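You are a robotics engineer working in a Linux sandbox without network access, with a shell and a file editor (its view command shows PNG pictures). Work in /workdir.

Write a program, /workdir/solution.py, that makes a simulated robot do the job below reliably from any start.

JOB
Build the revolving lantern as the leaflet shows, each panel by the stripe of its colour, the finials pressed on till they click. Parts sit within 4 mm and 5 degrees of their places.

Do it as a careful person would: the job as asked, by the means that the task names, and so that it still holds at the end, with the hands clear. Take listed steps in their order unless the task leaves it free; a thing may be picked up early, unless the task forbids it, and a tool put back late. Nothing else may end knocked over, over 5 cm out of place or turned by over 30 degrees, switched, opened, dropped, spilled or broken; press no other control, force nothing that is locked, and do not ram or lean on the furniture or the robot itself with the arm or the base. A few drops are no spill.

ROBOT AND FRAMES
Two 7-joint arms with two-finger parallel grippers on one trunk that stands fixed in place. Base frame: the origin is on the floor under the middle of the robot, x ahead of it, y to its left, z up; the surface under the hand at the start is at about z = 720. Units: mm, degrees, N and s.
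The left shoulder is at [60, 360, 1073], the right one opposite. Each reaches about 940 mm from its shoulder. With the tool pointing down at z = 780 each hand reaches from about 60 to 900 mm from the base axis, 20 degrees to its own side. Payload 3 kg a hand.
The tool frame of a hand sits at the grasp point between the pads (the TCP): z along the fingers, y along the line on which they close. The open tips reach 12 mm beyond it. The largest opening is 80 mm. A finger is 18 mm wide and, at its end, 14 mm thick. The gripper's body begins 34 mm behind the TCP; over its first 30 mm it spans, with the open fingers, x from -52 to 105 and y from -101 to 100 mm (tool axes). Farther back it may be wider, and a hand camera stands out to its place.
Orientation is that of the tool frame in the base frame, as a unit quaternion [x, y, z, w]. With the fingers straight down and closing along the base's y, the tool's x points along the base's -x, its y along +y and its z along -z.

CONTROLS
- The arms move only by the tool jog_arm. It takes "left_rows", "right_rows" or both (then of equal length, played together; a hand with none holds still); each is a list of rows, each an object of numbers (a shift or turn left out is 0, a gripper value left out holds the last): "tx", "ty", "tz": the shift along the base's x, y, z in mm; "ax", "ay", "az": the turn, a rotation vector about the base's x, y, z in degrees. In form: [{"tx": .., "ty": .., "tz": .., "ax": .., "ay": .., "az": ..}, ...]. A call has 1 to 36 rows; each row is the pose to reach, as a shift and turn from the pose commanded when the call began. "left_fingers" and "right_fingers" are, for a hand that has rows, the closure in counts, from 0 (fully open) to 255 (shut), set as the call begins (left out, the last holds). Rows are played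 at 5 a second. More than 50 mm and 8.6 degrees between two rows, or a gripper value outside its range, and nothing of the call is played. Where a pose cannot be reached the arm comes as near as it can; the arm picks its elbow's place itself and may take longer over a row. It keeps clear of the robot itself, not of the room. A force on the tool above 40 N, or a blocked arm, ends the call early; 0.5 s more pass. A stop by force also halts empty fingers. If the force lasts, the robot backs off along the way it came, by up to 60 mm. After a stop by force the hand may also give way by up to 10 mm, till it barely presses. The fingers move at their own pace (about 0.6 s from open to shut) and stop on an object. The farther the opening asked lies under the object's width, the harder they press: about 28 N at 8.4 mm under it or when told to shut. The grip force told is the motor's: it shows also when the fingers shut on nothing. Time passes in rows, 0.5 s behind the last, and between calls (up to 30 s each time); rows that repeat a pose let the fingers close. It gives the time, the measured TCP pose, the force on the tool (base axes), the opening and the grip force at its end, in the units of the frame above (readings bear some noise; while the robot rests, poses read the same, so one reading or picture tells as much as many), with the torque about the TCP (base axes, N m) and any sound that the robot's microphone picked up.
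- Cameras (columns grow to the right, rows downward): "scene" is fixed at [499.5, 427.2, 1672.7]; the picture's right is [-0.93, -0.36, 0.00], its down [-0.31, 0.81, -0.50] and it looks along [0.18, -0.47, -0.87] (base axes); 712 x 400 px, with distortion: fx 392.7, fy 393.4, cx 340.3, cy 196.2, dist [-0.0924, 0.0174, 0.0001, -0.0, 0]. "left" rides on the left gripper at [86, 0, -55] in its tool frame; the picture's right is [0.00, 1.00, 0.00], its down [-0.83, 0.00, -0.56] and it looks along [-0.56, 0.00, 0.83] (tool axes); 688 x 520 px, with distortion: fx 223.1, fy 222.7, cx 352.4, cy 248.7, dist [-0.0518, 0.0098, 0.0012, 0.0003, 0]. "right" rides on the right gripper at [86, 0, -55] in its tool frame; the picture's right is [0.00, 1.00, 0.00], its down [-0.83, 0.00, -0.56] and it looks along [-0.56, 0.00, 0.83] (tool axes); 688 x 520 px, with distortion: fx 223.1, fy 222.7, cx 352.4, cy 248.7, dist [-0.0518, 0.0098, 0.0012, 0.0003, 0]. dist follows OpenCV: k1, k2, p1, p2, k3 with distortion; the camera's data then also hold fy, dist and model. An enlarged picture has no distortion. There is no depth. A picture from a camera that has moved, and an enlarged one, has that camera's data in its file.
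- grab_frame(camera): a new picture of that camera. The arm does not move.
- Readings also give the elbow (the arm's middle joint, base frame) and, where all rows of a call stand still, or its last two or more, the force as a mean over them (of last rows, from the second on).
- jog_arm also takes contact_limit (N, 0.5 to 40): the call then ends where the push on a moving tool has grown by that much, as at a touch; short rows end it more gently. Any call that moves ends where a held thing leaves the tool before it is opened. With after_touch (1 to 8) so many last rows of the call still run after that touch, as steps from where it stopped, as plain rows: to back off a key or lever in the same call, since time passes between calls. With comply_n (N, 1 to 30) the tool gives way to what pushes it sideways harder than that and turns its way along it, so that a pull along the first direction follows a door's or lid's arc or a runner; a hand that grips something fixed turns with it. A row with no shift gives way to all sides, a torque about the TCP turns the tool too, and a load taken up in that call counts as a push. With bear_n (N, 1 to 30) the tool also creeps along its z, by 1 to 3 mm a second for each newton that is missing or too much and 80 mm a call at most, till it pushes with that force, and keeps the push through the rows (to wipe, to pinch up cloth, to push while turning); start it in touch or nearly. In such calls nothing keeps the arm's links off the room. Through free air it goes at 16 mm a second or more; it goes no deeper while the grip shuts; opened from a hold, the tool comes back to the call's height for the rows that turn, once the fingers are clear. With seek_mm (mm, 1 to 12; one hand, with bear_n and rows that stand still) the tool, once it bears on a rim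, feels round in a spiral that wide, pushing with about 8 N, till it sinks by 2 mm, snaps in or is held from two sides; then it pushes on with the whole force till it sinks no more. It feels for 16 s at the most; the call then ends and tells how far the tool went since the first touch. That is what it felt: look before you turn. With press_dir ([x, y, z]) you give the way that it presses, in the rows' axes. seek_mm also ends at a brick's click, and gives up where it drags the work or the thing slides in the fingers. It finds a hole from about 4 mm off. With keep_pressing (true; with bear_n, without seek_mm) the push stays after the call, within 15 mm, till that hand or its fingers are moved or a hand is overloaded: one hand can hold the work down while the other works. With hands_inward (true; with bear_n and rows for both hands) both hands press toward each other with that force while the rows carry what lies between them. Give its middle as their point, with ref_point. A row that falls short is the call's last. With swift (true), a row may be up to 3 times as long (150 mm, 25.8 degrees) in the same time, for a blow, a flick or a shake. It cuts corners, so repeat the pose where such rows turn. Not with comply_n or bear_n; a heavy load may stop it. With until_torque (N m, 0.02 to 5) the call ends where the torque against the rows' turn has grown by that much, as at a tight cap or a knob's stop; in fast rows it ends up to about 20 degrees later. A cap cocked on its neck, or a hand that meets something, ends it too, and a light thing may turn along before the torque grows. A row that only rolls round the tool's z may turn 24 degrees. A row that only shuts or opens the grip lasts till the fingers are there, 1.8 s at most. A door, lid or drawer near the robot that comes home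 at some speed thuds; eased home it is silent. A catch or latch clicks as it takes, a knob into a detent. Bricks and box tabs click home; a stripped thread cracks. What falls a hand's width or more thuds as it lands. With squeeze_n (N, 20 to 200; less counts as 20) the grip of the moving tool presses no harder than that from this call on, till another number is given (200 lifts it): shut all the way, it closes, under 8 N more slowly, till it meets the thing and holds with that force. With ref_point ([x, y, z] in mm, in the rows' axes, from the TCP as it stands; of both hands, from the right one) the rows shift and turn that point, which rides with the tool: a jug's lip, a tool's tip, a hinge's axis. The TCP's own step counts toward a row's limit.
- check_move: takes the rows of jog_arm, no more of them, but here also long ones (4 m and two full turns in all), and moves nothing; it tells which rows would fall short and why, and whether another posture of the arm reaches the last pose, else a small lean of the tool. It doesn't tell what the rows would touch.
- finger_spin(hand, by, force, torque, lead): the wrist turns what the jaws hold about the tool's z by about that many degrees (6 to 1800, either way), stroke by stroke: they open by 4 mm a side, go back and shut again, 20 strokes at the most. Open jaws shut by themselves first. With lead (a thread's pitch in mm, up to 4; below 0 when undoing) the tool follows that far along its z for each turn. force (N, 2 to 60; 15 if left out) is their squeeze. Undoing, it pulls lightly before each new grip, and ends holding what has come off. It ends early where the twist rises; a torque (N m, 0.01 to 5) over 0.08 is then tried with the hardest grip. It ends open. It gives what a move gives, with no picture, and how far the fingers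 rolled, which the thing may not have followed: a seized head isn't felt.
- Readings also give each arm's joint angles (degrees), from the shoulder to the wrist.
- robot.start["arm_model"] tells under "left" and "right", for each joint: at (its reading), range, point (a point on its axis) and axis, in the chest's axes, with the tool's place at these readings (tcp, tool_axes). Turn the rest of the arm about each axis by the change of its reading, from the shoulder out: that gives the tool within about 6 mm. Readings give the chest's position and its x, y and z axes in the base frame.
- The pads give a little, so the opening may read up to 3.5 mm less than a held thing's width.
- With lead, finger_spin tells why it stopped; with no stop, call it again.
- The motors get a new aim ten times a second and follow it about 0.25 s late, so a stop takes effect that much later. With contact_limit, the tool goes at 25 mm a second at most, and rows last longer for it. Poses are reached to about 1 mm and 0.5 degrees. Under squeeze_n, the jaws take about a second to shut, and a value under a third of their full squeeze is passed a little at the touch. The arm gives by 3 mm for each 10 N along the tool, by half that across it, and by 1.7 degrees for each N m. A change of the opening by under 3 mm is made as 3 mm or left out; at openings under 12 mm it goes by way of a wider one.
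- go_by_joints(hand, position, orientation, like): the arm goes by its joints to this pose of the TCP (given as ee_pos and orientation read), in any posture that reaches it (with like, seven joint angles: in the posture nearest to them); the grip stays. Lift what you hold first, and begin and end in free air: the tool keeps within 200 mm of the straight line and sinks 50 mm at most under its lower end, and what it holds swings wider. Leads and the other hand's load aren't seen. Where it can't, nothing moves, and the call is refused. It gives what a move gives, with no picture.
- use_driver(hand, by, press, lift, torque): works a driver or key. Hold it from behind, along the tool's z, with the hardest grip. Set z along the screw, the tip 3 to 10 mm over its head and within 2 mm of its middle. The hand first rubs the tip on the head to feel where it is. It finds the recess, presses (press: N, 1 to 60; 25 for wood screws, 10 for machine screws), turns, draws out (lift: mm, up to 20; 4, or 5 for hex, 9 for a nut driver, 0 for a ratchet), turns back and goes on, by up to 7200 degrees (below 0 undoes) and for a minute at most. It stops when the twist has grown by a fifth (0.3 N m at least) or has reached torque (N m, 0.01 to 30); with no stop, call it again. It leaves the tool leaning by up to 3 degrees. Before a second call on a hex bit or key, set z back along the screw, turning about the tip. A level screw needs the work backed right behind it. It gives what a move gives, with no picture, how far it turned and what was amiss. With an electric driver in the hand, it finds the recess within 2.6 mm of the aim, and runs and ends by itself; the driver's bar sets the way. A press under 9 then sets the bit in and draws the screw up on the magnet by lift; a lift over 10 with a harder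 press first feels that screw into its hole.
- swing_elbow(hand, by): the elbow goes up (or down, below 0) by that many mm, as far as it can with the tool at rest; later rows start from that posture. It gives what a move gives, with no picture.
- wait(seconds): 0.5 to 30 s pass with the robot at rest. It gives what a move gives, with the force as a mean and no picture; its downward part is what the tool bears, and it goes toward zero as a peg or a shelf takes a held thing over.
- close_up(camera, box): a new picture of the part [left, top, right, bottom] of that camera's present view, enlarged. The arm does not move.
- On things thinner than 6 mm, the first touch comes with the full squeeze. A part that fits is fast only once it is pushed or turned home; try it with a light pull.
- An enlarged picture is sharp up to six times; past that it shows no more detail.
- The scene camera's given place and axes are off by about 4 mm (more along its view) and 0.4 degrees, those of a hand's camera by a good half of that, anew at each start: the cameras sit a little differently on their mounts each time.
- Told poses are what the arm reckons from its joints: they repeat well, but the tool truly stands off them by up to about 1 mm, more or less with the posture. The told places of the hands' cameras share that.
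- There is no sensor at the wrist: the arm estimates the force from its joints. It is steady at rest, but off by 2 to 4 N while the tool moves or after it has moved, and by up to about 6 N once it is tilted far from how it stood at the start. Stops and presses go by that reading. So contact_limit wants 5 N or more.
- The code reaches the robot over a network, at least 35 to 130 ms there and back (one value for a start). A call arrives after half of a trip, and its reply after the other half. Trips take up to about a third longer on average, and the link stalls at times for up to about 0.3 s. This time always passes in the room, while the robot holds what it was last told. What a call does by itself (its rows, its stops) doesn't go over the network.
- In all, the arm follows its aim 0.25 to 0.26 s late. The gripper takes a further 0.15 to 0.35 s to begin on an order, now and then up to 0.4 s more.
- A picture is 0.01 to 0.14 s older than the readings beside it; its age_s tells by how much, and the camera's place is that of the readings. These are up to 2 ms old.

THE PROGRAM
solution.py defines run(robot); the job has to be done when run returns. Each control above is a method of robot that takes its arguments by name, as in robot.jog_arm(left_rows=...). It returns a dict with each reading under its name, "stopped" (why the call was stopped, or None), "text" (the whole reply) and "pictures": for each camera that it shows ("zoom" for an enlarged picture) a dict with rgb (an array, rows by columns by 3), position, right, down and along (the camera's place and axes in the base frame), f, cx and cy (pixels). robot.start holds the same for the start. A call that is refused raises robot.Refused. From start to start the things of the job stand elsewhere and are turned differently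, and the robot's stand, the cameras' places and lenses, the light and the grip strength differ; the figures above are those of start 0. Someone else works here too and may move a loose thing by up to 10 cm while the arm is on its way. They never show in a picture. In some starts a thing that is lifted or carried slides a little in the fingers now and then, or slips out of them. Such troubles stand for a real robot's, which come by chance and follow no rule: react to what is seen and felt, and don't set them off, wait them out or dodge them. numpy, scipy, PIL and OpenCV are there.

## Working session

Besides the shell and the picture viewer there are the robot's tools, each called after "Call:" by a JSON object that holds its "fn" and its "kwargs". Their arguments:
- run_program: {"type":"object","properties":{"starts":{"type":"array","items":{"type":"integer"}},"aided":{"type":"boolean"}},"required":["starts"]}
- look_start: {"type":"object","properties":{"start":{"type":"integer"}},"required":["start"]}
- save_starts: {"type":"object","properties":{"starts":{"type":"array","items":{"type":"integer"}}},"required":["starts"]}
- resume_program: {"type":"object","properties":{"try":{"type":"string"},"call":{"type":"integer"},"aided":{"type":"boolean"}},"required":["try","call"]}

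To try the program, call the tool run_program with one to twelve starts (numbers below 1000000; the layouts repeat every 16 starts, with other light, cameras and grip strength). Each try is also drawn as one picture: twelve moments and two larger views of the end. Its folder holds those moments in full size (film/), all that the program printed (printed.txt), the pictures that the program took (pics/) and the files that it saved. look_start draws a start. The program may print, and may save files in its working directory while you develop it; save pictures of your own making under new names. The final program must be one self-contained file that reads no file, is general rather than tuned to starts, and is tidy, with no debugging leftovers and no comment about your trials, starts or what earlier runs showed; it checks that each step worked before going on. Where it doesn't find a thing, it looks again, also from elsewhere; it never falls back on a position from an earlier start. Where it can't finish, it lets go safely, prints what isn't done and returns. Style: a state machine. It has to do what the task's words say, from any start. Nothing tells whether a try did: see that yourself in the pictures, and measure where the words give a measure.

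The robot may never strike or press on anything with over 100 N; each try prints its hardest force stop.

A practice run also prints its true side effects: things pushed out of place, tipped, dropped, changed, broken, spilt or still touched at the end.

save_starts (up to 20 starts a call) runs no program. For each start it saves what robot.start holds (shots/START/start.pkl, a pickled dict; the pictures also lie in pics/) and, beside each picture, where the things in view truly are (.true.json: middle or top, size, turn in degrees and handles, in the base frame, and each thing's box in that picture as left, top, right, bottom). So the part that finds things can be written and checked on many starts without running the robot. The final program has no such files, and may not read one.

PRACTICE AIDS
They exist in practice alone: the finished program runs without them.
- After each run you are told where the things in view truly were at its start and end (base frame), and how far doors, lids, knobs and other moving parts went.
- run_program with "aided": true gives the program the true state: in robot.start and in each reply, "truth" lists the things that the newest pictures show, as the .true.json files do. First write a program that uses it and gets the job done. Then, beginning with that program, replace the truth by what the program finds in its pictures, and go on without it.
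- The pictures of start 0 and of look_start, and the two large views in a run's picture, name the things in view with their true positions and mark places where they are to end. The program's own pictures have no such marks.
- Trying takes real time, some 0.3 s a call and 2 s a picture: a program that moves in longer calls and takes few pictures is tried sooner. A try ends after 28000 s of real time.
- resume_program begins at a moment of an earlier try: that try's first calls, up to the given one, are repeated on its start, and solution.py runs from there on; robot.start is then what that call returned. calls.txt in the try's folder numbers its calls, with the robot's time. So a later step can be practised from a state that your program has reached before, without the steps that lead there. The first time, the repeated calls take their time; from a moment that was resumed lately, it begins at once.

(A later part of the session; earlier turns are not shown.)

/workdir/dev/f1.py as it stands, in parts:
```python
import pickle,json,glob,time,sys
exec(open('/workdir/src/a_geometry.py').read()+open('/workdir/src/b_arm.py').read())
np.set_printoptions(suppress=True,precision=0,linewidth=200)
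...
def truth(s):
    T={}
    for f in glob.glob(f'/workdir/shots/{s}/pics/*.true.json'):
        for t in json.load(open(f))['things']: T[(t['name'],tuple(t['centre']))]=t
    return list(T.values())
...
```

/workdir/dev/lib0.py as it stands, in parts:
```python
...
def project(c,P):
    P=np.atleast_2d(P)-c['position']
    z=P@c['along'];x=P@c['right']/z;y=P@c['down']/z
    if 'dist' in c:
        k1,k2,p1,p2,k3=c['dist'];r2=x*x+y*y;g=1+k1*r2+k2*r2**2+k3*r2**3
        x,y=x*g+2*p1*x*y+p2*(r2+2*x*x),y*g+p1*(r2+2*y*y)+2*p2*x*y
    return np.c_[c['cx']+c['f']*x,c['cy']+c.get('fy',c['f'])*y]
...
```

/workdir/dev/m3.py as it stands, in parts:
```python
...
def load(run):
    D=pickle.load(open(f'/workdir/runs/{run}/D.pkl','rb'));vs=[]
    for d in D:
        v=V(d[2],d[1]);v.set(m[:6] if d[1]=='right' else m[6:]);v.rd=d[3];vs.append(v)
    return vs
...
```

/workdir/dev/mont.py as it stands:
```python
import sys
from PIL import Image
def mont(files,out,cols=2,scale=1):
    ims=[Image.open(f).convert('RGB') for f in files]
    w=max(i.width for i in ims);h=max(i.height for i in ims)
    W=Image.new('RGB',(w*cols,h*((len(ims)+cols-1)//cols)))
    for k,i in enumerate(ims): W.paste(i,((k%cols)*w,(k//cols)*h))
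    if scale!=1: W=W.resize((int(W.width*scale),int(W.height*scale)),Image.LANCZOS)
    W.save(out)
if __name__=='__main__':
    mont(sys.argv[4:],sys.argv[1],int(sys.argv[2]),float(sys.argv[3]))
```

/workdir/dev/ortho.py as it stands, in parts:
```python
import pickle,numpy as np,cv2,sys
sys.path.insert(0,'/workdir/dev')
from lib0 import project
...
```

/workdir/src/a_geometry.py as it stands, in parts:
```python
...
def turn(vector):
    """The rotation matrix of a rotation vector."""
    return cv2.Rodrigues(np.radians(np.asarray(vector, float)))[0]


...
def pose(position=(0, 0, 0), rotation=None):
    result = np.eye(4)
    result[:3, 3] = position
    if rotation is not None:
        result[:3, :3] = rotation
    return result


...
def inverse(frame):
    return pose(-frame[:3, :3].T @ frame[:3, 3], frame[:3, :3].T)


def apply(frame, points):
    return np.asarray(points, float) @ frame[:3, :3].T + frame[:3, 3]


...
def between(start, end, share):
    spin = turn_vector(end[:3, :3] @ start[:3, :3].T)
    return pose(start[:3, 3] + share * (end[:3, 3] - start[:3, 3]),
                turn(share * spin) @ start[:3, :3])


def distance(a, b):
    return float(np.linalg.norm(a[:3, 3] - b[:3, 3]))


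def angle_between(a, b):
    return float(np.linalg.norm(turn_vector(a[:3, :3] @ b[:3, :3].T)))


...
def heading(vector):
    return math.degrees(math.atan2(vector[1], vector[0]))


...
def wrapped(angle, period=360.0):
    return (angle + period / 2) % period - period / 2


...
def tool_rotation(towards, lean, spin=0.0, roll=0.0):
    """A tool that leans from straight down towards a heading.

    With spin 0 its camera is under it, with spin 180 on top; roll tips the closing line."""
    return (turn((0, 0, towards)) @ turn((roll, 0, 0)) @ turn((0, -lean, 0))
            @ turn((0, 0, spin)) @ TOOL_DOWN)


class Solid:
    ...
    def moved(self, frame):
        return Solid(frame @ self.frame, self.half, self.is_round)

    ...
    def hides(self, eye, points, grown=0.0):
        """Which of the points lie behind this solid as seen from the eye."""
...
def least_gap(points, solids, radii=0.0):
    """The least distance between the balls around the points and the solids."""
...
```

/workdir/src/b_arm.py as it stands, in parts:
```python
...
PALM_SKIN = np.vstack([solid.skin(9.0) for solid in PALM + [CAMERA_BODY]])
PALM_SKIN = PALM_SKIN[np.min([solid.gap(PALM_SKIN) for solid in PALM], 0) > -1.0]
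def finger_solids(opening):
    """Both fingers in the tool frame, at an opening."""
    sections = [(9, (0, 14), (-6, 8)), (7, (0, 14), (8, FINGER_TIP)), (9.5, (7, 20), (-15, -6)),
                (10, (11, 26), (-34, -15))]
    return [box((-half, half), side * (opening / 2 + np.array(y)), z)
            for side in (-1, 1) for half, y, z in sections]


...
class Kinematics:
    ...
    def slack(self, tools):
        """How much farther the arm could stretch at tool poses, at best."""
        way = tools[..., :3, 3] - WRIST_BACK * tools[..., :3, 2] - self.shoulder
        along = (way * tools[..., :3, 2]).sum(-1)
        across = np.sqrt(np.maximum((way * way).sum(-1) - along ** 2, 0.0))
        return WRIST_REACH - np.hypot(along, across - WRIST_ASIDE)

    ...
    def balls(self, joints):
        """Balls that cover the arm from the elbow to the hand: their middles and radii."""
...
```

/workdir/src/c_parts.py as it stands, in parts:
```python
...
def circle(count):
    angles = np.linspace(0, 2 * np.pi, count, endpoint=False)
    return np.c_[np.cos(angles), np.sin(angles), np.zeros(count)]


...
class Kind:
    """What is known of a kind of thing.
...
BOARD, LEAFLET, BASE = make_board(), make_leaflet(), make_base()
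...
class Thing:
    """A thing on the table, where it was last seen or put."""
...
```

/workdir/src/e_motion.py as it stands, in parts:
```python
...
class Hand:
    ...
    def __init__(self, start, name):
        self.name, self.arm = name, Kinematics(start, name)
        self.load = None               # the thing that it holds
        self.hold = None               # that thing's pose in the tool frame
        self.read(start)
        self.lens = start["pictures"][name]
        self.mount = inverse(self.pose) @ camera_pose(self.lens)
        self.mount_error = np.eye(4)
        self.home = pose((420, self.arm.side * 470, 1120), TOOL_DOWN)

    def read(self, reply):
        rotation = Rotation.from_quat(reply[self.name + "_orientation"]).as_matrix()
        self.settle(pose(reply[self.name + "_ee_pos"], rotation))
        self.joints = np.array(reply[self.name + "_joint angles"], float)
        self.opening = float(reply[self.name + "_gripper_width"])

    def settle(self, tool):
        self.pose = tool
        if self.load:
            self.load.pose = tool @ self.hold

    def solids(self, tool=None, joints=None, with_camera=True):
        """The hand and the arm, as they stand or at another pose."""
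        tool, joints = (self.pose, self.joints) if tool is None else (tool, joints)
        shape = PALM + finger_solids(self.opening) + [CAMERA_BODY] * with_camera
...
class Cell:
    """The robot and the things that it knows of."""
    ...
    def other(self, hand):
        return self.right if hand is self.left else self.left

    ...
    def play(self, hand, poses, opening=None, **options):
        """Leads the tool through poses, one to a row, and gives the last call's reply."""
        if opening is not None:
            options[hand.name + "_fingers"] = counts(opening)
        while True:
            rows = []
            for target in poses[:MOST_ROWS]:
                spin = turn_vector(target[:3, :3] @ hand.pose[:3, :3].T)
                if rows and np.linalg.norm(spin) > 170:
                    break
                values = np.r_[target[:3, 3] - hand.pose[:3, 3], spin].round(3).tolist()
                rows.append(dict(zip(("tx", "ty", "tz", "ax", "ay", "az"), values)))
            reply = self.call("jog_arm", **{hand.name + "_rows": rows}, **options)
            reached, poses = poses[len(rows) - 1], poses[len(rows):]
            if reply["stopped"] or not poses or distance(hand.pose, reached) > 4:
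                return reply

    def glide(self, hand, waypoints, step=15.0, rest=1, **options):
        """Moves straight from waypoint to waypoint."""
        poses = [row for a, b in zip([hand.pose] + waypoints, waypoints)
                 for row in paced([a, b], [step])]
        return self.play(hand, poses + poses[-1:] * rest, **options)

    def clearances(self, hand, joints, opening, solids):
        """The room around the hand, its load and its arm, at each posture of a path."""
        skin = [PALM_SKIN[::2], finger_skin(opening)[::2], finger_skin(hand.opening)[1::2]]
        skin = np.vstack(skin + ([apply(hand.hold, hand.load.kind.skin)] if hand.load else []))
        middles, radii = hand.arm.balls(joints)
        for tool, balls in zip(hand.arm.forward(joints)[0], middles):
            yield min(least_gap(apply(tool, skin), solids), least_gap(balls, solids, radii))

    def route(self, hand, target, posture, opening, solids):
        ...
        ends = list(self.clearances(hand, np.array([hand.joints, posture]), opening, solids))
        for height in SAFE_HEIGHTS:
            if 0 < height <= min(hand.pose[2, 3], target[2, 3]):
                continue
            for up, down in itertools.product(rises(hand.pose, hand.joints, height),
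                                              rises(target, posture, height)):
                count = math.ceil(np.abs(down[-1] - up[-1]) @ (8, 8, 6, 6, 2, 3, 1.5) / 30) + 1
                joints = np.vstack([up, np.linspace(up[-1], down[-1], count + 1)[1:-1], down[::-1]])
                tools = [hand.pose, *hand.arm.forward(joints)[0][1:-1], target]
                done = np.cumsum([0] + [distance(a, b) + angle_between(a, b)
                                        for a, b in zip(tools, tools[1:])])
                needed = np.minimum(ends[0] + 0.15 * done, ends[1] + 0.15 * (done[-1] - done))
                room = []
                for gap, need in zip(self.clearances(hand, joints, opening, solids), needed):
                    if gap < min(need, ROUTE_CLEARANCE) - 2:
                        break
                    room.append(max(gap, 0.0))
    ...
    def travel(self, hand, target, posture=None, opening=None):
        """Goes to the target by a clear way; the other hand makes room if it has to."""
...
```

```bash
cd /workdir; python - <<'E'
s=open('src/e_motion.py').read()
s=s.replace('''        self.read(start)
        self.lens''','''        self.aim = None                # the pose commanded, which rows count from
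        self.read(start)
        self.lens''')
s=s.replace('''        self.opening = float(reply[self.name + "_gripper_width"])

''','''        self.opening = float(reply[self.name + "_gripper_width"])
        if self.aim is None or reply["stopped"]:
            self.aim = self.pose

    def aimed_at(self, target):
        """Notes a command; the arm always rests within its dead band of the pose commanded."""
        off = max(distance(self.pose, target) / 0.9, angle_between(self.pose, target) / 0.6)
        self.aim = target if off <= 1 else between(self.pose, target, 0 if off > 3 else 1 / off)

''')
s=s.replace("target[:3, :3] @ hand.pose[:3, :3].T","target[:3, :3] @ hand.aim[:3, :3].T").replace("np.r_[target[:3, 3] - hand.pose[:3, 3], spin]","np.r_[target[:3, 3] - hand.aim[:3, 3], spin]")
s=s.replace('''            if reply["stopped"] or not poses or distance(hand.pose, reached) > 4:
''','''            if not reply["stopped"]:
                hand.aimed_at(reached)
            if reply["stopped"] or not poses or distance(hand.pose, reached) > 4:
''')
s=s.replace("zip([hand.pose] + waypoints, waypoints)","zip([hand.aim] + waypoints, waypoints)")
s=s.replace("tools = [hand.pose, *hand.arm","tools = [hand.aim, *hand.arm")
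s=s.rstrip('\n')+'''

    def picture(self, hand, points, margin=10.0):
        """An enlarged picture from a hand's camera that shows the points and a margin around."""
        lens, local = hand.lens, apply(inverse(hand.pose @ hand.mount), np.atleast_2d(points))
        depth = np.maximum(local[:, 2], 10.0)
        flat = np.clip(local[:, :2] / depth[:, None], -1.8, 1.8)
        square = (flat ** 2).sum(1, keepdims=True)
        flat *= 1 + lens["dist"][0] * square + lens["dist"][1] * square ** 2
        pixels = flat * lens["f"] + (lens["cx"], lens["cy"])
        size = np.array(lens["rgb"].shape[1::-1], float)
        border = (margin * lens["f"] / depth)[:, None]
        low, high = np.clip((pixels - border).min(0), 0, size), np.clip((pixels + border).max(0), 0, size)
        span = size * max(((high - low) / size).max(), 1 / 6)
        corner = np.clip((low + high - span) / 2, 0, size - span)
        reply = self.call("close_up", camera=hand.name,
                          box=np.r_[corner, corner + span].round().astype(int).tolist())
        picture = reply["pictures"]["zoom"]
        blockers = hand.solids(with_camera=False)[:-len(hand.arm.balls(hand.joints)[1])]
        return View(picture, hand, blockers + self.other(hand).solids())

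    def viewpoint(self, hand, points, azimuth, elevation, reach, spin=None, period=360.0,
                  keep_off=(), hidden_by=None):
        """The tool pose and posture from which the camera sees the points best.

        It is wanted at that azimuth (within the period), elevation and reach from them."""
        points = np.atleast_2d(points)
        target = points.mean(0)
        outward = heading(target - hand.arm.shoulder)
        turns = [tool_rotation(outward + swing, lean, roll)
                 for swing in (-50, 0, 50) for lean in (0, 25, 50, 75)
                 for roll in ((-90, 0, 90, 180) if spin is None else (spin,))]
        eyes = [target + turn((0, 0, around)) @ turn((0, -up, 0)) @ (far, 0, 0)
                for around in azimuth + np.arange(0, 360, 22.5)
                for up in (elevation - 15, elevation, elevation + 15)
                for far in (0.8 * reach, reach, 1.25 * reach, 1.6 * reach)]
        tools = np.array([hand.aim] + [pose(eye - rotation @ hand.mount[:3, 3], rotation)
                                       for eye in eyes for rotation in turns])
        cameras = tools @ hand.mount
        ways = cameras[:, :3, 3] - target
        local = -np.einsum("nij,ni->nj", cameras[:, :3, :3], ways)
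        aside, under = np.degrees(np.arctan2(local[:, :2].T, local[:, 2]))
        far = np.linalg.norm(ways, axis=1)
        around = wrapped(np.degrees(np.arctan2(ways[:, 1], ways[:, 0])) - azimuth, period)
        up = np.degrees(np.arcsin(ways[:, 2] / far))
        cosines = ((tools[:, :3, :3] * hand.pose[:3, :3]).sum((1, 2)) - 1) / 2
        cost = ((around * np.cos(np.radians(elevation)) / 22) ** 2 + ((up - elevation) / 18) ** 2
                + (np.log(far / reach) / 0.3) ** 2 + (aside / 35) ** 4 + ((under + 15) / 25) ** 4
                + np.degrees(np.arccos(np.clip(cosines, -1, 1))) / 150 + 1.5)
        cost[0] += -1.5 if spin is None else np.inf
        cost[(hand.arm.slack(tools) < 5) | (np.abs(aside) > 48) | (np.abs(under + 5) > 38)] = np.inf
        solids = self.solids(hand.load) + list(keep_off)
        hidden_by = solids if hidden_by is None else hidden_by
        best, least = None, np.inf
        for i in np.argsort(cost)[:250]:
            if cost[i] >= least:
                break
            fingers = [solid.moved(tools[i]) for solid in finger_solids(hand.opening)]
            total = cost[i] + 12 * hidden(cameras[i][:3, 3], points, hidden_by + fingers, -0.6).mean()
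            if total >= least or least_gap(apply(tools[i], PALM_SKIN[::3]), solids) < 20:
                continue
            postures = [hand.joints] if i == 0 else hand.arm.postures(tools[i], hand.joints)
            for posture in postures:
                if next(self.clearances(hand, posture[None], hand.opening, solids)) > 20:
                    best, least = (tools[i], posture), total
                    break
        return best

    def face(self, hand, points, *wishes, **more):
        """Brings a hand's camera to a good view of the points, and tells whether it could."""
        found = self.viewpoint(hand, points, *wishes, **more)
        if found and found[0] is not hand.aim and distance(found[0], hand.aim) > 0:
            self.travel(hand, *found)
        return found is not None


'''
open('src/e_motion.py','w').write(s)
s=open('src/a_geometry.py').read()
s=s.rstrip('\n')+'''


def hidden(eye, points, solids, grown=0.0):
    """Which of the points some solid hides from the eye."""
    result = np.zeros(len(points), bool)
    if not len(points):
        return result
    middle = points.mean(0)
    way, spread = middle - eye, float(np.linalg.norm(points - middle, axis=1).max())
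    for solid in solids:
        offset = solid.frame[:3, 3] - eye
        share = min(max(offset @ way / (way @ way), 0.0), 1.0)
        if np.linalg.norm(offset - share * way) < solid.reach + spread + 2:
            result |= solid.hides(eye, points, grown)
    return result


'''
open('src/a_geometry.py','w').write(s)
E
cat > dev/collect3.py <<'E'
import pickle, time, os, re
np.set_printoptions(suppress=True,precision=1,linewidth=200)
Bs={0:(760,-80),1:(810,-130),2:(760,20),3:(810,-80),4:(760,-180),5:(810,-180),6:(810,-130),7:(760,-80),8:(810,-30),9:(810,-130),10:(760,-180),11:(760,-80),12:(760,-180),13:(810,-80),14:(810,-180),15:(810,-80)}
def camera_pose(picture):
    axes = np.array([picture["right"], picture["down"], picture["along"]], float).T
    u, _, vt = np.linalg.svd(axes)
    return pose(picture["position"], u @ vt)
D=[]
class View:
    def __init__(s,p,hand,bl):
        D.append(dict(pic=p,hand=hand.name,state=dict(STATE[0])))
STATE=[None]
def run(robot):
    t00=time.time()
    s=int(re.search(r'start(\d+)',os.getcwd()).group(1));B=np.array([*Bs[s%16],720.])
    c=Cell(robot)
    call=c.call
    def logged(n,**k):
        r=call(n,**k)
        if 'left_ee_pos' in r: STATE[0]={a:b for a,b in r.items() if a!='pictures'}
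        return r
    c.call=logged;STATE[0]={a:b for a,b in robot.start.items() if a!='pictures'}
    c.things=[Thing(BOARD,pose(B+(-42,0,0))),Thing(BASE,pose(B+(0,0,12))),Thing(LEAFLET,pose(B+(135,20,0))),
      Thing(Kind('all',[box((-200,100),(-420,420),(0,175))]),pose(B))]
    def area(x,y,z=20): return B+np.array([(a,b,z) for a in x for b in y])
    base=area((-80,80),(-80,80),40)
    for h in c.hands: c.picture(h,np.array([(x,y,740) for x in(500,950) for y in(-350,350)]))
    R,L=c.right,c.left
    mid=area((-230,110),(-170,170));right=area((-240,130),(-490,-90));left=area((-230,110),(90,430),60)
    for h,pts,az,el,d,spin,shots in (
        (R,right,200,55,400,0,[right,base]),(R,base,180,60,290,0,[base,mid]),(R,base,-90,60,290,90,[base,mid]),(R,right,0,80,380,180,[right,base]),
        (L,left,170,50,380,0,[left,base]),(L,base,135,55,290,0,[base,mid]),(L,base,90,55,290,-90,[base,mid]),(L,left,0,80,400,180,[left,base])):
        t=time.time()
        f=c.viewpoint(h,pts,az,el,d,spin,hidden_by=[]);t1=time.time()-t
        if f is None: print('none');continue
        try: r=c.travel(h,*f)
        except Trouble as e: print(e);continue
        print(h.name,(h.pose@h.mount)[:3,3]-B,'plan',f[1],'q',h.joints,'t',r['time_s'],'plan %.1f real %.1f'%(t1,time.time()-t00))
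        for p in shots: c.picture(h,p,20)
    pickle.dump((robot.start,D),open('D.pkl','wb'))
    print('\n'*1500+'end')
E
cat src/a_geometry.py src/b_arm.py src/c_parts.py src/e_motion.py dev/collect3.py > solution.py
```

```text
(no output)
```

Call:
{"fn": "run_program", "kwargs": {"starts": [3]}}

```text
start 3: the program ran to its end; ended at 21 s after 26 calls; force stops 0; side effects: none; picture: runs/011_start3/film.png
truly, at the start (base frame, mm): lantern post middle [665.0, 270.0, 811.0], turned -90.0 degrees; red lantern panel middle [832.0, -305.0, 791.0], turned -90.0 degrees; lantern post middle [665.0, 220.0, 811.0], turned -90.0 degrees; yellow lantern panel middle [767.0, -305.0, 791.0], turned -90.0 degrees; lantern post middle [665.0, 170.0, 811.0], turned -90.0 degrees; red lantern panel middle [767.0, -442.0, 791.0], turned -90.0 degrees; lantern post middle [665.0, 120.0, 811.0], turned -90.0 degrees; yellow lantern panel middle [832.0, -442.0, 791.0], turned -90.0 degrees; battery tea light middle [886.0, -260.0, 749.0], turned 8.0 degrees; battery tea light middle [915.0, -482.0, 749.0], turned -155.0 degrees; lantern spindle middle [665.0, 320.0, 791.0], turned -90.0 degrees; carp carousel middle [635.0, -457.0, 766.0], turned -55.0 degrees; lantern crown middle [810.0, 190.0, 744.0], turned -90.0 degrees; gilt finial middle [696.0, 24.0, 741.0], turned 133.0 degrees; gilt finial middle [690.0, -31.0, 741.0], turned -167.0 degrees; gilt finial middle [681.0, -120.0, 741.0], turned -166.0 degrees
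truly, at the end (base frame, mm): lantern post middle [665.0, 270.0, 811.0], turned -90.0 degrees; red lantern panel middle [832.0, -305.0, 791.0], turned -90.0 degrees; lantern post middle [665.0, 220.0, 811.0], turned -90.0 degrees; yellow lantern panel middle [767.0, -305.0, 791.0], turned -90.0 degrees; lantern post middle [665.0, 170.0, 811.0], turned -90.0 degrees; red lantern panel middle [767.0, -442.0, 791.0], turned -90.0 degrees; lantern post middle [665.0, 120.0, 811.0], turned -90.0 degrees; yellow lantern panel middle [832.0, -442.0, 791.0], turned -90.0 degrees; battery tea light middle [886.0, -260.0, 749.0], turned 8.0 degrees; battery tea light middle [915.0, -482.0, 749.0], turned -155.0 degrees; lantern spindle middle [665.0, 320.0, 791.0], turned -90.0 degrees; carp carousel middle [635.0, -457.0, 766.0], turned -55.0 degrees; lantern crown middle [810.0, 190.0, 744.0], turned -90.0 degrees; gilt finial middle [696.0, 24.0, 741.0], turned 133.0 degrees; gilt finial middle [690.0, -31.0, 741.0], turned -167.0 degrees; gilt finial middle [681.0, -120.0, 741.0], turned -166.0 degrees
4.3  0.5 69.3 -0.3 66.4  4. ] q [19.6 44.5  7.1 69.2 -5.4 66.6  6.3] t 5.3 plan 0.0 real 8.4
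right [ -54.8 -134.5  291.1] plan [ 16.3  49.1   0.6  60.9  -0.5  70.  -43.6] q [  9.5  49.9  12.2  60.4  -9.9  70.7 -40.1] t 7.6 plan 0.1 real 12.4
right [   5.4 -315.6  394.8] plan [   0.6   28.8    2.6   79.8   -1.3   71.5 -125.8] q [ -14.7   30.2   22.8   80.   -11.8   71.8 -120.4] t 10.4 plan 0.0 real 16.6
left [-300.4  301.8  351.9] plan [ 16.5  -4.5   0.2 134.9  -2.1  24.6   3.7] q [ 13.6  -4.4   3.1 134.7  -2.   24.9   3.8] t 12.2 plan 0.1 real 20.6
left [-118.1  117.2  276.9] plan [26.5 41.1  1.1 79.2  1.1 34.8 -4. ] q [21.8 41.3  7.3 79.2 -5.6 34.8 -0.1] t 14.8 plan 0.0 real 24.4
left [ -0.5 166.4 277. ] plan [ 25.7  55.7   1.   51.2  -0.9  73.1 -93.9] q [ 15.8  57.4  20.7  50.9 -17.8  74.2 -88. ] t 18.3 plan 0.1 real 29.5
left [  9.3 259.3 454.3] plan [  16.9   34.7    2.3   61.4   -1.3   83.8 -125.7] q [   2.6   37.2   26.    60.7  -15.5   85.3 -119.5] t 20.6 plan 0.0 real 33.8

























































































































































































































































































































































































































































































































































































































































































































































































































































































































































































































































































































































































































































































































































































































































































































































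


end
```

```bash
cd /workdir; grep -v '^$' runs/011_start3/printed.txt | sed 's/  */ /g'; python dev/mont.py m0.png 5 0.58 runs/011_start3/pics/*zoom.png
```

```text
right [-270.7 -368.7 347.9] plan [ -8.8 7.6 -0.3 117.7 0.1 54.7 -8.3] q [ -4.4 7.8 -4.8 117.6 0.8 54.9 -8.9] t 2.2 plan 0.1 real 4.0
right [-145.1 0.2 291. ] plan [24. 44.3 0.5 69.3 -0.3 66.4 4. ] q [19.6 44.5 7.1 69.2 -5.4 66.6 6.3] t 5.3 plan 0.0 real 8.4
right [ -54.8 -134.5 291.1] plan [ 16.3 49.1 0.6 60.9 -0.5 70. -43.6] q [ 9.5 49.9 12.2 60.4 -9.9 70.7 -40.1] t 7.6 plan 0.1 real 12.4
right [ 5.4 -315.6 394.8] plan [ 0.6 28.8 2.6 79.8 -1.3 71.5 -125.8] q [ -14.7 30.2 22.8 80. -11.8 71.8 -120.4] t 10.4 plan 0.0 real 16.6
left [-300.4 301.8 351.9] plan [ 16.5 -4.5 0.2 134.9 -2.1 24.6 3.7] q [ 13.6 -4.4 3.1 134.7 -2. 24.9 3.8] t 12.2 plan 0.1 real 20.6
left [-118.1 117.2 276.9] plan [26.5 41.1 1.1 79.2 1.1 34.8 -4. ] q [21.8 41.3 7.3 79.2 -5.6 34.8 -0.1] t 14.8 plan 0.0 real 24.4
left [ -0.5 166.4 277. ] plan [ 25.7 55.7 1. 51.2 -0.9 73.1 -93.9] q [ 15.8 57.4 20.7 50.9 -17.8 74.2 -88. ] t 18.3 plan 0.1 real 29.5
left [ 9.3 259.3 454.3] plan [ 16.9 34.7 2.3 61.4 -1.3 83.8 -125.7] q [ 2.6 37.2 26. 60.7 -15.5 85.3 -119.5] t 20.6 plan 0.0 real 33.8
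end
```

View /workdir/m0.png

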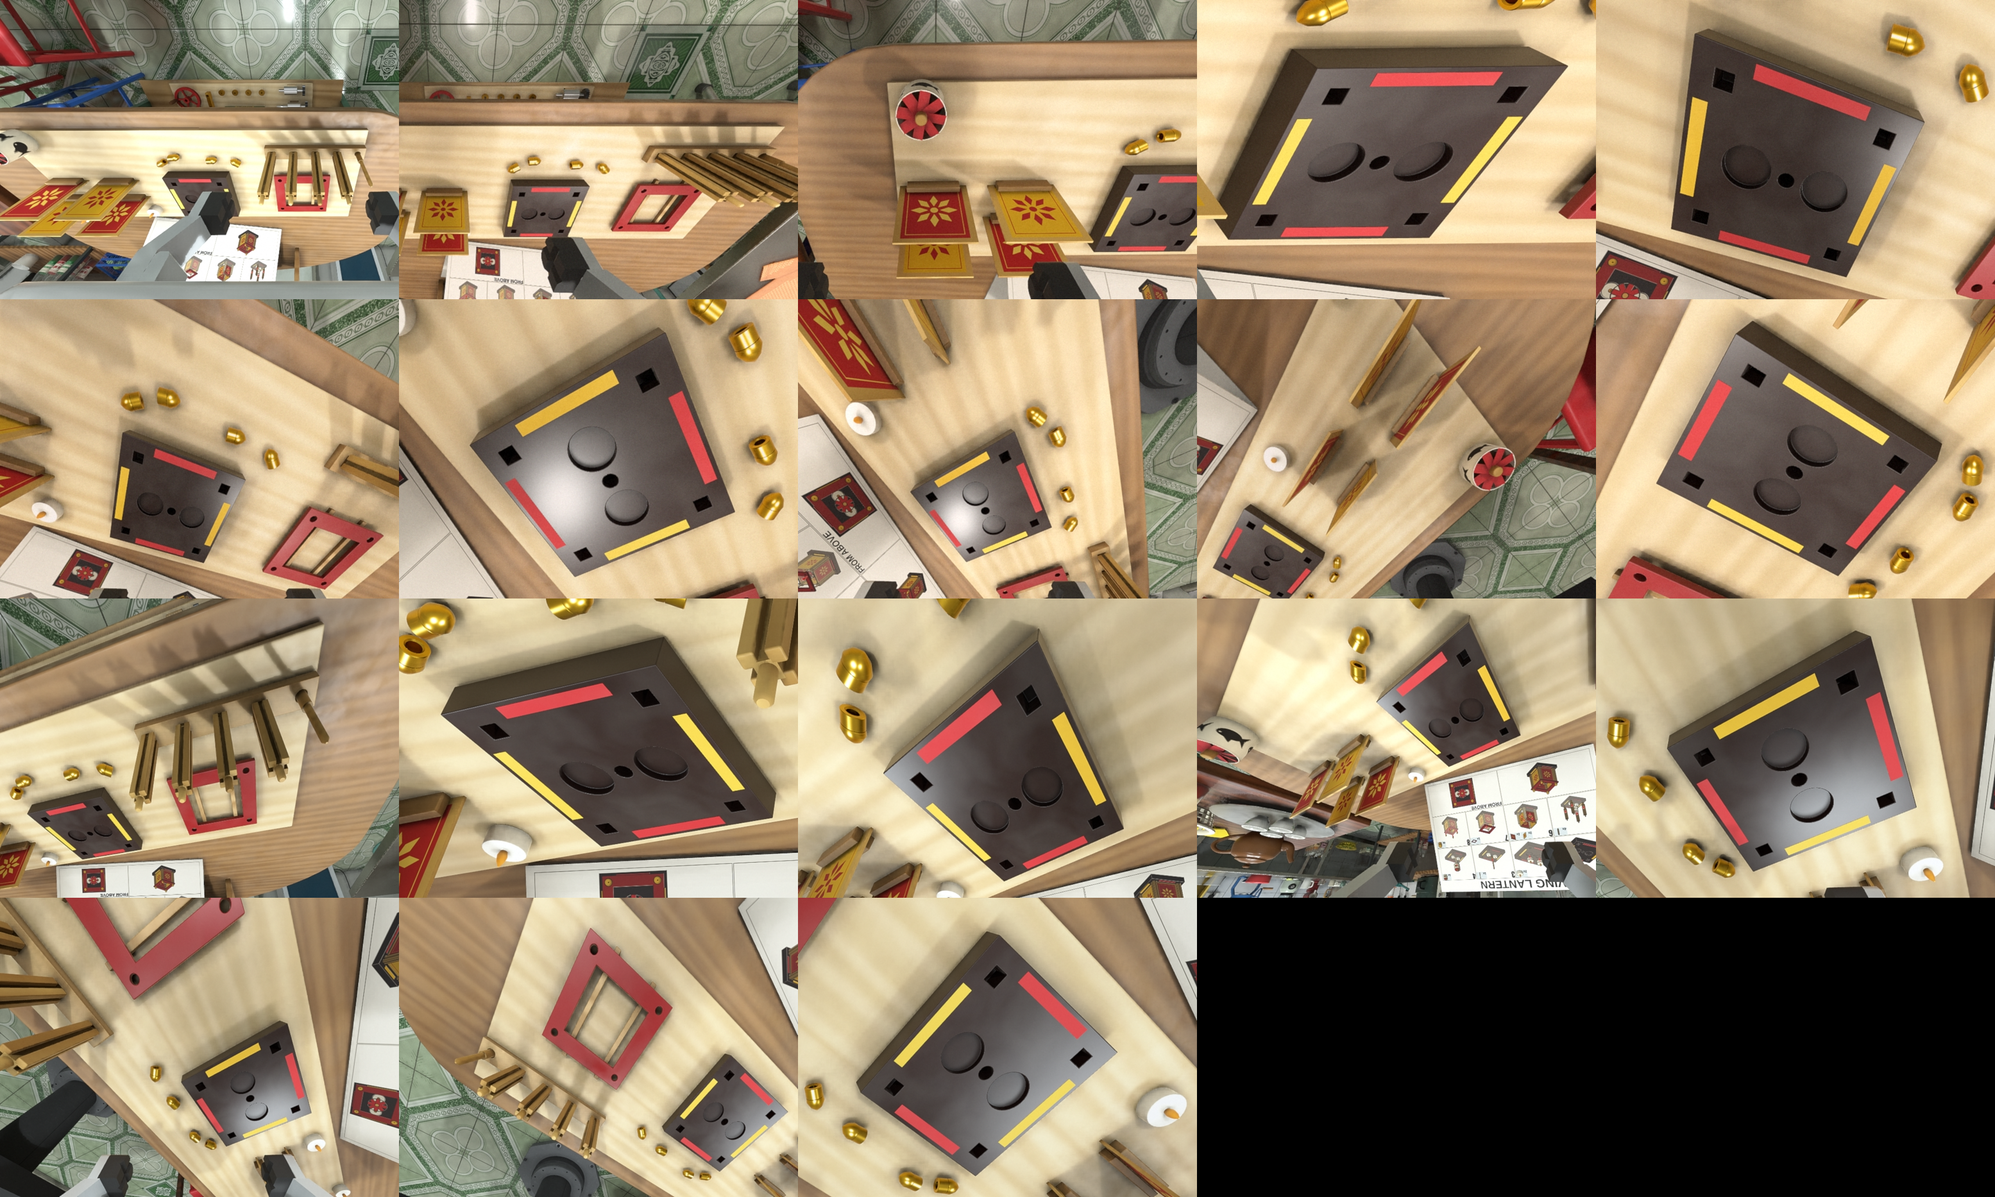

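```bash
cd /workdir; python - <<'E'
s=open('src/e_motion.py').read()
old=s[s.index("        local = -np.einsum("):s.index("        far = np.linalg.norm(ways, axis=1)")]
s=s.replace(old,'''        local = (points - cameras[:, None, :3, 3]) @ cameras[:, :3, :3]
        aside, under = np.degrees(np.arctan2(local[..., :2].transpose(2, 0, 1), local[..., 2]))
        framing = ((aside / 45) ** 6 + ((under + 15) / 32) ** 6).mean(1)
''')
s=s.replace("+ (np.log(far / reach) / 0.3) ** 2 + (aside / 35) ** 4 + ((under + 15) / 25) ** 4","+ (np.log(far / reach) / 0.3) ** 2 + framing")
s=s.replace("        cost[(hand.arm.slack(tools) < 5) | (np.abs(aside) > 48) | (np.abs(under + 5) > 38)] = np.inf","        cost[(hand.arm.slack(tools) < 5) | (framing > 12)] = np.inf")
s=s.replace("for swing in (-50, 0, 50) for lean in (0, 25, 50, 75)","for swing in (-50, -25, 0, 25, 50) for lean in (0, 20, 40, 60)")
s=s.replace('''        turns = [tool_rotation(outward + swing, lean, roll)
                 for swing in (-50, -25, 0, 25, 50) for lean in (0, 20, 40, 60)
                 for roll in ((-90, 0, 90, 180) if spin is None else (spin,))]
''','''        turns = np.array([tool_rotation(outward + swing, lean, roll)
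                          for swing in (-50, -25, 0, 25, 50) for lean in (0, 20, 40, 60)
                          for roll in ((-90, 0, 90, 180) if spin is None else (spin,))])
''')
s=s.replace('''        tools = np.array([hand.aim] + [pose(eye - rotation @ hand.mount[:3, 3], rotation)
                                       for eye in eyes for rotation in turns])
''','''        tools = np.tile(np.eye(4), (len(eyes), len(turns), 1, 1))
        tools[..., :3, :3] = turns
        tools[..., :3, 3] = np.array(eyes)[:, None] - turns @ hand.mount[:3, 3]
        tools = np.vstack([hand.aim[None], tools.reshape(-1, 4, 4)])
''')
open('src/e_motion.py','w').write(s)
s=open('dev/collect3.py').read()
s=s.replace("(R,right,200,55,400,0,[right,base]),(R,base,180,60,290,0,[base,mid]),(R,base,-90,60,290,90,[base,mid]),(R,right,0,80,380,180,[right,base]),","(R,right,200,55,400,0,[right,base]),(R,base,180,55,290,0,[base,mid]),(R,base,-90,55,290,90,[base,mid]),(R,far,0,80,380,180,[far,right,base]),")
s=s.replace("    for h,pts,az","    far=area((-40,150),(-490,-90))\n    for h,pts,az").replace("print('\\n'*1500+'end')","").replace("        print(h.name,","        if 0: print(h.name,")
open('dev/collect3.py','w').write(s)
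E
cat src/a_geometry.py src/b_arm.py src/c_parts.py src/e_motion.py dev/collect3.py > solution.py
```

```text
(no output)
```

Call:
{"fn": "run_program", "kwargs": {"starts": [2,10,12,14]}}

```text
start 2: the program ran to its end; ended at 21 s after 27 calls; force stops 0; side effects: none; picture: runs/012_start2/film.png
truly, at the start (base frame, mm): lantern post middle [615.0, 370.0, 811.0], turned -90.0 degrees; red lantern panel middle [782.0, -205.0, 791.0], turned -90.0 degrees; lantern post middle [615.0, 320.0, 811.0], turned -90.0 degrees; yellow lantern panel middle [717.0, -205.0, 791.0], turned -90.0 degrees; lantern post middle [615.0, 270.0, 811.0], turned -90.0 degrees; red lantern panel middle [717.0, -342.0, 791.0], turned -90.0 degrees; lantern post middle [615.0, 220.0, 811.0], turned -90.0 degrees; yellow lantern panel middle [782.0, -342.0, 791.0], turned -90.0 degrees; battery tea light middle [611.0, -416.0, 743.0], turned 86.0 degrees; battery tea light middle [594.0, -292.0, 749.0], turned -70.0 degrees; lantern spindle middle [615.0, 420.0, 791.0], turned -90.0 degrees; carp carousel middle [635.0, -128.0, 766.0], turned -1.0 degrees; lantern crown middle [760.0, 290.0, 744.0], turned -90.0 degrees; gilt finial middle [637.0, 85.0, 741.0], turned 134.0 degrees; gilt finial middle [610.0, 50.0, 744.0], turned -90.0 degrees; gilt finial middle [653.0, 18.0, 741.0], turned 160.0 degrees
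truly, at the end (base frame, mm): lantern post middle [615.0, 370.0, 811.0], turned -90.0 degrees; red lantern panel middle [782.0, -205.0, 791.0], turned -90.0 degrees; lantern post middle [615.0, 320.0, 811.0], turned -90.0 degrees; yellow lantern panel middle [717.0, -205.0, 791.0], turned -90.0 degrees; lantern post middle [615.0, 270.0, 811.0], turned -90.0 degrees; red lantern panel middle [717.0, -342.0, 791.0], turned -90.0 degrees; lantern post middle [615.0, 220.0, 811.0], turned -90.0 degrees; yellow lantern panel middle [782.0, -342.0, 791.0], turned -90.0 degrees; battery tea light middle [611.0, -416.0, 743.0], turned 86.0 degrees; battery tea light middle [594.0, -292.0, 749.0], turned -70.0 degrees; lantern spindle middle [615.0, 420.0, 791.0], turned -90.0 degrees; carp carousel middle [635.0, -128.0, 766.0], turned -1.0 degrees; lantern crown middle [760.0, 290.0, 744.0], turned -90.0 degrees; gilt finial middle [637.0, 85.0, 741.0], turned 134.0 degrees; gilt finial middle [610.0, 50.0, 744.0], turned -90.0 degrees; gilt finial middle [653.0, 18.0, 741.0], turned 160.0 degrees

start 10: the program ran to its end; ended at 26 s after 27 calls; force stops 0; side effects: none; picture: runs/012_start10/film.png
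truly, at the start (base frame, mm): lantern post middle [615.0, 170.0, 811.0], turned -90.0 degrees; red lantern panel middle [782.0, -405.0, 791.0], turned -90.0 degrees; lantern post middle [615.0, 120.0, 811.0], turned -90.0 degrees; yellow lantern panel middle [717.0, -405.0, 791.0], turned -90.0 degrees; lantern post middle [615.0, 70.0, 811.0], turned -90.0 degrees; red lantern panel middle [717.0, -542.0, 791.0], turned -90.0 degrees; lantern post middle [615.0, 20.0, 811.0], turned -90.0 degrees; yellow lantern panel middle [782.0, -542.0, 791.0], turned -90.0 degrees; battery tea light middle [547.0, -294.0, 743.0], turned 32.0 degrees; battery tea light middle [547.0, -460.0, 743.0], turned 32.0 degrees; lantern spindle middle [615.0, 220.0, 791.0], turned -90.0 degrees; carp carousel middle [585.0, -540.0, 766.0], turned -141.0 degrees; lantern crown middle [760.0, 90.0, 744.0], turned -90.0 degrees; gilt finial middle [626.0, -98.0, 741.0], turned 173.0 degrees; gilt finial middle [612.0, -168.0, 741.0], turned -135.0 degrees; gilt finial middle [618.0, -214.0, 741.0], turned 146.0 degrees
truly, at the end (base frame, mm): lantern post middle [615.0, 170.0, 811.0], turned -90.0 degrees; red lantern panel middle [782.0, -405.0, 791.0], turned -90.0 degrees; lantern post middle [615.0, 120.0, 811.0], turned -90.0 degrees; yellow lantern panel middle [717.0, -405.0, 791.0], turned -90.0 degrees; lantern post middle [615.0, 70.0, 811.0], turned -90.0 degrees; red lantern panel middle [717.0, -542.0, 791.0], turned -90.0 degrees; lantern post middle [615.0, 20.0, 811.0], turned -90.0 degrees; yellow lantern panel middle [782.0, -542.0, 791.0], turned -90.0 degrees; battery tea light middle [547.0, -294.0, 743.0], turned 32.0 degrees; battery tea light middle [547.0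, -460.0, 743.0], turned 32.0 degrees; lantern spindle middle [615.0, 220.0, 791.0], turned -90.0 degrees; carp carousel middle [585.0, -540.0, 766.0], turned -141.0 degrees; lantern crown middle [760.0, 90.0, 744.0], turned -90.0 degrees; gilt finial middle [626.0, -98.0, 741.0], turned 173.0 degrees; gilt finial middle [622.0, -259.0, 741.0], turned 168.0 degrees; lantern foot middle [760.0, -180.0, 746.0], turned -90.0 degrees

start 12: the program ran to its end; ended at 23 s after 27 calls; force stops 0; side effects: none; picture: runs/012_start12/film.png
truly, at the start (base frame, mm): lantern post middle [615.0, 170.0, 811.0], turned -90.0 degrees; red lantern panel middle [782.0, -405.0, 791.0], turned -90.0 degrees; lantern post middle [615.0, 120.0, 811.0], turned -90.0 degrees; yellow lantern panel middle [717.0, -405.0, 791.0], turned -90.0 degrees; lantern post middle [615.0, 70.0, 811.0], turned -90.0 degrees; red lantern panel middle [717.0, -542.0, 791.0], turned -90.0 degrees; lantern post middle [615.0, 20.0, 811.0], turned -90.0 degrees; yellow lantern panel middle [782.0, -542.0, 791.0], turned -90.0 degrees; battery tea light middle [562.0, -120.0, 749.0], turned 178.0 degrees; battery tea light middle [548.0, -239.0, 744.0], turned -28.0 degrees; lantern spindle middle [615.0, 220.0, 791.0], turned -90.0 degrees; carp carousel middle [838.0, -402.0, 766.0], turned -161.0 degrees; lantern crown middle [760.0, 90.0, 744.0], turned -90.0 degrees; gilt finial middle [637.0, -118.0, 741.0], turned -148.0 degrees; gilt finial middle [610.0, -150.0, 744.0], turned -90.0 degrees; gilt finial middle [649.0, -222.0, 741.0], turned 175.0 degrees
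truly, at the end (base frame, mm): lantern post middle [615.0, 170.0, 811.0], turned -90.0 degrees; red lantern panel middle [782.0, -405.0, 791.0], turned -90.0 degrees; lantern post middle [615.0, 120.0, 811.0], turned -90.0 degrees; yellow lantern panel middle [717.0, -405.0, 791.0], turned -90.0 degrees; lantern post middle [615.0, 70.0, 811.0], turned -90.0 degrees; red lantern panel middle [717.0, -542.0, 791.0], turned -90.0 degrees; lantern post middle [615.0, 20.0, 811.0], turned -90.0 degrees; yellow lantern panel middle [782.0, -542.0, 791.0], turned -90.0 degrees; battery tea light middle [562.0, -120.0, 749.0], turned 178.0 degrees; battery tea light middle [548.0, -239.0, 744.0], turned -28.0 degrees; lantern spindle middle [615.0, 220.0, 791.0], turned -90.0 degrees; carp carousel middle [838.0, -402.0, 766.0], turned -161.0 degrees; lantern crown middle [760.0, 90.0, 744.0], turned -90.0 degrees; gilt finial middle [637.0, -118.0, 741.0], turned -148.0 degrees; gilt finial middle [610.0, -150.0, 744.0], turned -90.0 degrees; gilt finial middle [649.0, -222.0, 741.0], turned 175.0 degrees

start 14: the program ran to its end; ended at 24 s after 27 calls; force stops 0; side effects: none; picture: runs/012_start14/film.png
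truly, at the start (base frame, mm): lantern post middle [665.0, 170.0, 811.0], turned -90.0 degrees; red lantern panel middle [832.0, -405.0, 791.0], turned -90.0 degrees; lantern post middle [665.0, 120.0, 811.0], turned -90.0 degrees; yellow lantern panel middle [767.0, -405.0, 791.0], turned -90.0 degrees; lantern post middle [665.0, 70.0, 811.0], turned -90.0 degrees; red lantern panel middle [767.0, -542.0, 791.0], turned -90.0 degrees; lantern post middle [665.0, 20.0, 811.0], turned -90.0 degrees; yellow lantern panel middle [832.0, -542.0, 791.0], turned -90.0 degrees; battery tea light middle [718.0, -402.0, 749.0], turned 44.0 degrees; battery tea light middle [693.0, -625.0, 737.0], turned -16.0 degrees; lantern spindle middle [665.0, 220.0, 791.0], turned -90.0 degrees; carp carousel middle [590.0, -440.0, 761.0], turned -172.0 degrees; lantern crown middle [810.0, 90.0, 744.0], turned -90.0 degrees; gilt finial middle [661.0, -85.0, 741.0], turned -128.0 degrees; gilt finial middle [707.0, -135.0, 741.0], turned -65.0 degrees; gilt finial middle [694.0, -259.0, 741.0], turned -104.0 degrees
truly, at the end (base frame, mm): lantern post middle [665.0, 170.0, 811.0], turned -90.0 degrees; red lantern panel middle [832.0, -405.0, 791.0], turned -90.0 degrees; lantern post middle [665.0, 120.0, 811.0], turned -90.0 degrees; yellow lantern panel middle [767.0, -405.0, 791.0], turned -90.0 degrees; lantern post middle [665.0, 70.0, 811.0], turned -90.0 degrees; red lantern panel middle [767.0, -542.0, 791.0], turned -90.0 degrees; lantern post middle [665.0, 20.0, 811.0], turned -90.0 degrees; yellow lantern panel middle [832.0, -542.0, 791.0], turned -90.0 degrees; battery tea light middle [718.0, -402.0, 749.0], turned 44.0 degrees; battery tea light middle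 [693.0, -625.0, 737.0], turned -16.0 degrees; lantern spindle middle [665.0, 220.0, 791.0], turned -90.0 degrees; carp carousel middle [590.0, -440.0, 761.0], turned -172.0 degrees; lantern crown middle [810.0, 90.0, 744.0], turned -90.0 degrees; gilt finial middle [661.0, -85.0, 741.0], turned -128.0 degrees; gilt finial middle [707.0, -135.0, 741.0], turned -65.0 degrees; gilt finial middle [694.0, -259.0, 741.0], turned -104.0 degrees
```

```bash
cd /workdir; cat > dev/col1.py <<'E'
import pickle,json,glob,sys
exec(''.join(open(f'/workdir/src/{n}.py').read() for n in('a_geometry','b_arm','c_parts')))
sys.path.insert(0,'/workdir/dev');from lib0 import project
import matplotlib;matplotlib.use('Agg');import matplotlib.pyplot as plt
E
python -c "import matplotlib" ; cat > dev/col1.py <<'E'
import pickle,json,glob,sys
exec(''.join(open(f'/workdir/src/{n}.py').read() for n in('a_geometry','b_arm','c_parts')))
sys.path.insert(0,'/workdir/dev');from lib0 import project
np.set_printoptions(suppress=True,precision=2,linewidth=200)
def truth(s):
    T={}
    for f in glob.glob(f'/workdir/shots/{s}/pics/*.true.json'):
        for t in json.load(open(f))['things']: T[(t['name'],tuple(t['centre']))]=t
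    return list(T.values())
rng=np.random.default_rng(0)
ALL={}
for run,s in (('011',3),('012',2),('012',10),('012',12),('012',14)):
    st,D=pickle.load(open(f'/workdir/runs/{run}_start{s}/D.pkl','rb'));T=truth(s)
    cr=[t for t in T if 'crown' in t['name']][0]['centre'];B=np.array([cr[0],cr[1]-270,0])
    U=lambda n,*r:np.c_[[rng.uniform(a,b,n) for a,b in r]].T
    P={'board':B+np.vstack([U(100,(-195,-170),(-100,150),(732,732)),U(100,(-70,100),(100,170),(732,732))]),'table':B+U(100,(-245,-222),(0,400),(720,720)),
       'dark':B+U(100,(-45,45),(-60,60),(760,760)),'rstripe':B+U(50,(70,72),(-30,30),(760,760)),'ystripe':B+U(50,(-30,30),(70,72),(760,760)),
       'crown':cr+U(100,(55,65),(-45,45),(4,4)),'leaflet':B+U(100,(230,260),(-100,100),(780,800))}
    for t in T:
        c=np.array(t['centre']);n=t['name'].split()[-1];
        if n=='post':p=c+U(50,(-4,4),(-4,4),(-40,60))
        elif n=='finial':p=c+U(50,(-3,3),(-3,3),(-3,3))
        elif n=='light':p=c+np.c_[circle(50)[:,:2]*11,np.full(50,-4)]
        elif n=='panel':p=c+U(50,(0,0),(-25,25),(39,42));n=t['name'][:3]+'pan'
        elif n=='spindle':p=c+U(50,(0,0),(0,0),(-30,40))
        else:continue
        P[n]=np.vstack([P.get(n,np.zeros((0,3))),p])
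    for h in('left','right'):
        C={k:[] for k in P}
        for d in D[2:]:
            if d['hand']!=h:continue
            im=d['pic']['rgb']
            for k,p in P.items():
                uv=project(d['pic'],p).round().astype(int);ok=(uv>=0).all(1)&(uv[:,0]<688)&(uv[:,1]<516)
                C[k].append(im[uv[ok,1],uv[ok,0]])
        C={k:np.vstack(v).astype(float) for k,v in C.items()}
        ref=np.median(C['board'],0);print(s,h,'board',ref,'leaflet',np.median(C['leaflet'],0),'post',np.median(C['post'],0),'TL',np.median(C['light'],0))
        for k,v in C.items():
            L=np.log(v+4)-np.log(ref+4)
            ALL.setdefault(k,[]).append(np.c_[L[:,0]-L[:,1],L[:,1]-L[:,2],L.max(1)*0+L[:,0]][rng.integers(0,len(v),300)] if len(v) else np.zeros((0,3)))
im=np.full((800,1600,3),255,np.uint8);cols=[(0,0,0),(120,60,0),(100,100,100),(255,0,0),(200,200,0),(255,0,255),(0,200,255),(0,150,0),(0,0,255),(255,140,0),(120,0,160),(0,255,120),(150,150,255),(255,150,150)]
for i,(k,v) in enumerate(ALL.items()):
    v=np.vstack(v);print(k,'a',np.percentile(v[:,0],(10,30,50,70,90)),'b',np.percentile(v[:,1],(10,30,50,70,90)),'l',np.percentile(v[:,2],(10,50,90)))
    for a,b,l in v[::2]:
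        cv2.circle(im,(int(150+a*330),int(620-b*250)),1,cols[i],-1);cv2.circle(im,(int(1450+l*250),int(620-b*250)),1,cols[i],-1)
    cv2.putText(im,k,(680,20+20*i),0,.6,cols[i],2)
for a in np.arange(-.25,2,.25):cv2.putText(im,'%.2f'%a,(int(135+a*330),790),0,.4,(0,0,0))
for b in np.arange(-.5,2.5,.25):cv2.putText(im,'%.2f'%b,(0,int(624-b*250)),0,.4,(0,0,0))
cv2.imwrite('m0.png',im[...,::-1])
E
python dev/col1.py
```

```text
3 left board [225. 208. 167.] leaflet [237. 238. 230.] post [112.   88.   49.5] TL [244. 246. 243.]
3 right board [241. 214. 167.] leaflet [187.5 178.  163.5] post [120.5  85.5  42.5] TL [238.  224.5 210.5]
2 left board [211. 186. 141.] leaflet [199. 193. 174.] post [114.  85.  43.] TL [230.  221.  197.5]
2 right board [192. 184. 146.] leaflet [163. 164. 154.] post [98.5 78.5 42. ] TL [195. 203. 194.]
10 left board [151. 136. 104.] leaflet [154.  152.5 142.5] post [85. 64. 33.] TL [138.5 135.  121.5]
10 right board [185. 167. 131.] leaflet [150. 150. 138.] post [68.5 49.5 22. ] TL [178. 174. 159.]
12 left board [192. 173. 138.] leaflet [179. 175. 165.] post [112.  85.  44.] TL [226. 225. 216.]
12 right board [193. 175. 137.] leaflet [170.5 168.  157.5] post [83. 60. 29.] TL [170.5 163.5 150. ]
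14 left board [211. 180. 135.] leaflet [213.5 200.  182. ] post [116.  83.  42.] TL [234. 222. 204.]
14 right board [222. 196. 149.] leaflet [201.5 192.5 176. ] post [66. 51. 31.] TL [174. 144.  91.]
board a [-0.02 -0.01 -0.    0.01  0.02] b [-0.04 -0.02 -0.    0.01  0.03] l [-0.22  0.    0.1 ]
table a [-0.13  0.08  0.11  0.13  0.16] b [-0.11  0.01  0.05  0.08  0.12] l [-0.72 -0.34 -0.21]
dark a [-0.07 -0.01  0.03  0.06  0.11] b [-0.23 -0.2  -0.18 -0.16 -0.14] l [-1.44 -1.11 -0.64]
rstripe a [0.53 0.91 0.95 0.99 1.03] b [-0.28 -0.27 -0.25 -0.24 -0.19] l [-0.58 -0.04  0.05]
ystripe a [0.03 0.08 0.09 0.1  0.11] b [0.37 0.73 0.82 0.87 0.93] l [-0.68  0.05  0.16]
crown a [0.55 0.74 0.8  0.9  1.  ] b [-0.26 -0.24 -0.23 -0.22 -0.2 ] l [-0.37 -0.24 -0.17]
leaflet a [-0.09 -0.09 -0.08 -0.07 -0.  ] b [-0.19 -0.18 -0.17 -0.16 -0.11] l [-1.01 -0.1   0.09]
post a [0.12 0.15 0.18 0.2  0.25] b [0.27 0.35 0.4  0.45 0.6 ] l [-1.34 -0.7  -0.38]
redpan a [-0.05  0.6   0.83  1.11  1.31] b [-0.2  -0.11  0.    0.14  0.3 ] l [-1.25 -0.6  -0.39]
yelpan a [0.13 0.18 0.22 0.24 0.3 ] b [0.27 0.87 1.03 1.25 1.41] l [-0.63 -0.41 -0.22]
light a [-0.11 -0.1  -0.08 -0.06  0.23] b [-0.22 -0.2  -0.18 -0.15  0.46] l [-0.43  0.    0.19]
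spindle a [0.13 0.17 0.19 0.21 0.22] b [0.24 0.4  0.44 0.46 0.49] l [-0.87 -0.69 -0.5 ]
finial a [-0.09  0.04  0.13  0.17  0.25] b [-0.04  0.53  1.06  1.33  1.67] l [-0.61 -0.22  0.19]Traceback (most recent call last):
  File "<string>", line 1, in <module>
    import matplotlib
ModuleNotFoundError: No module named 'matplotlib'
```

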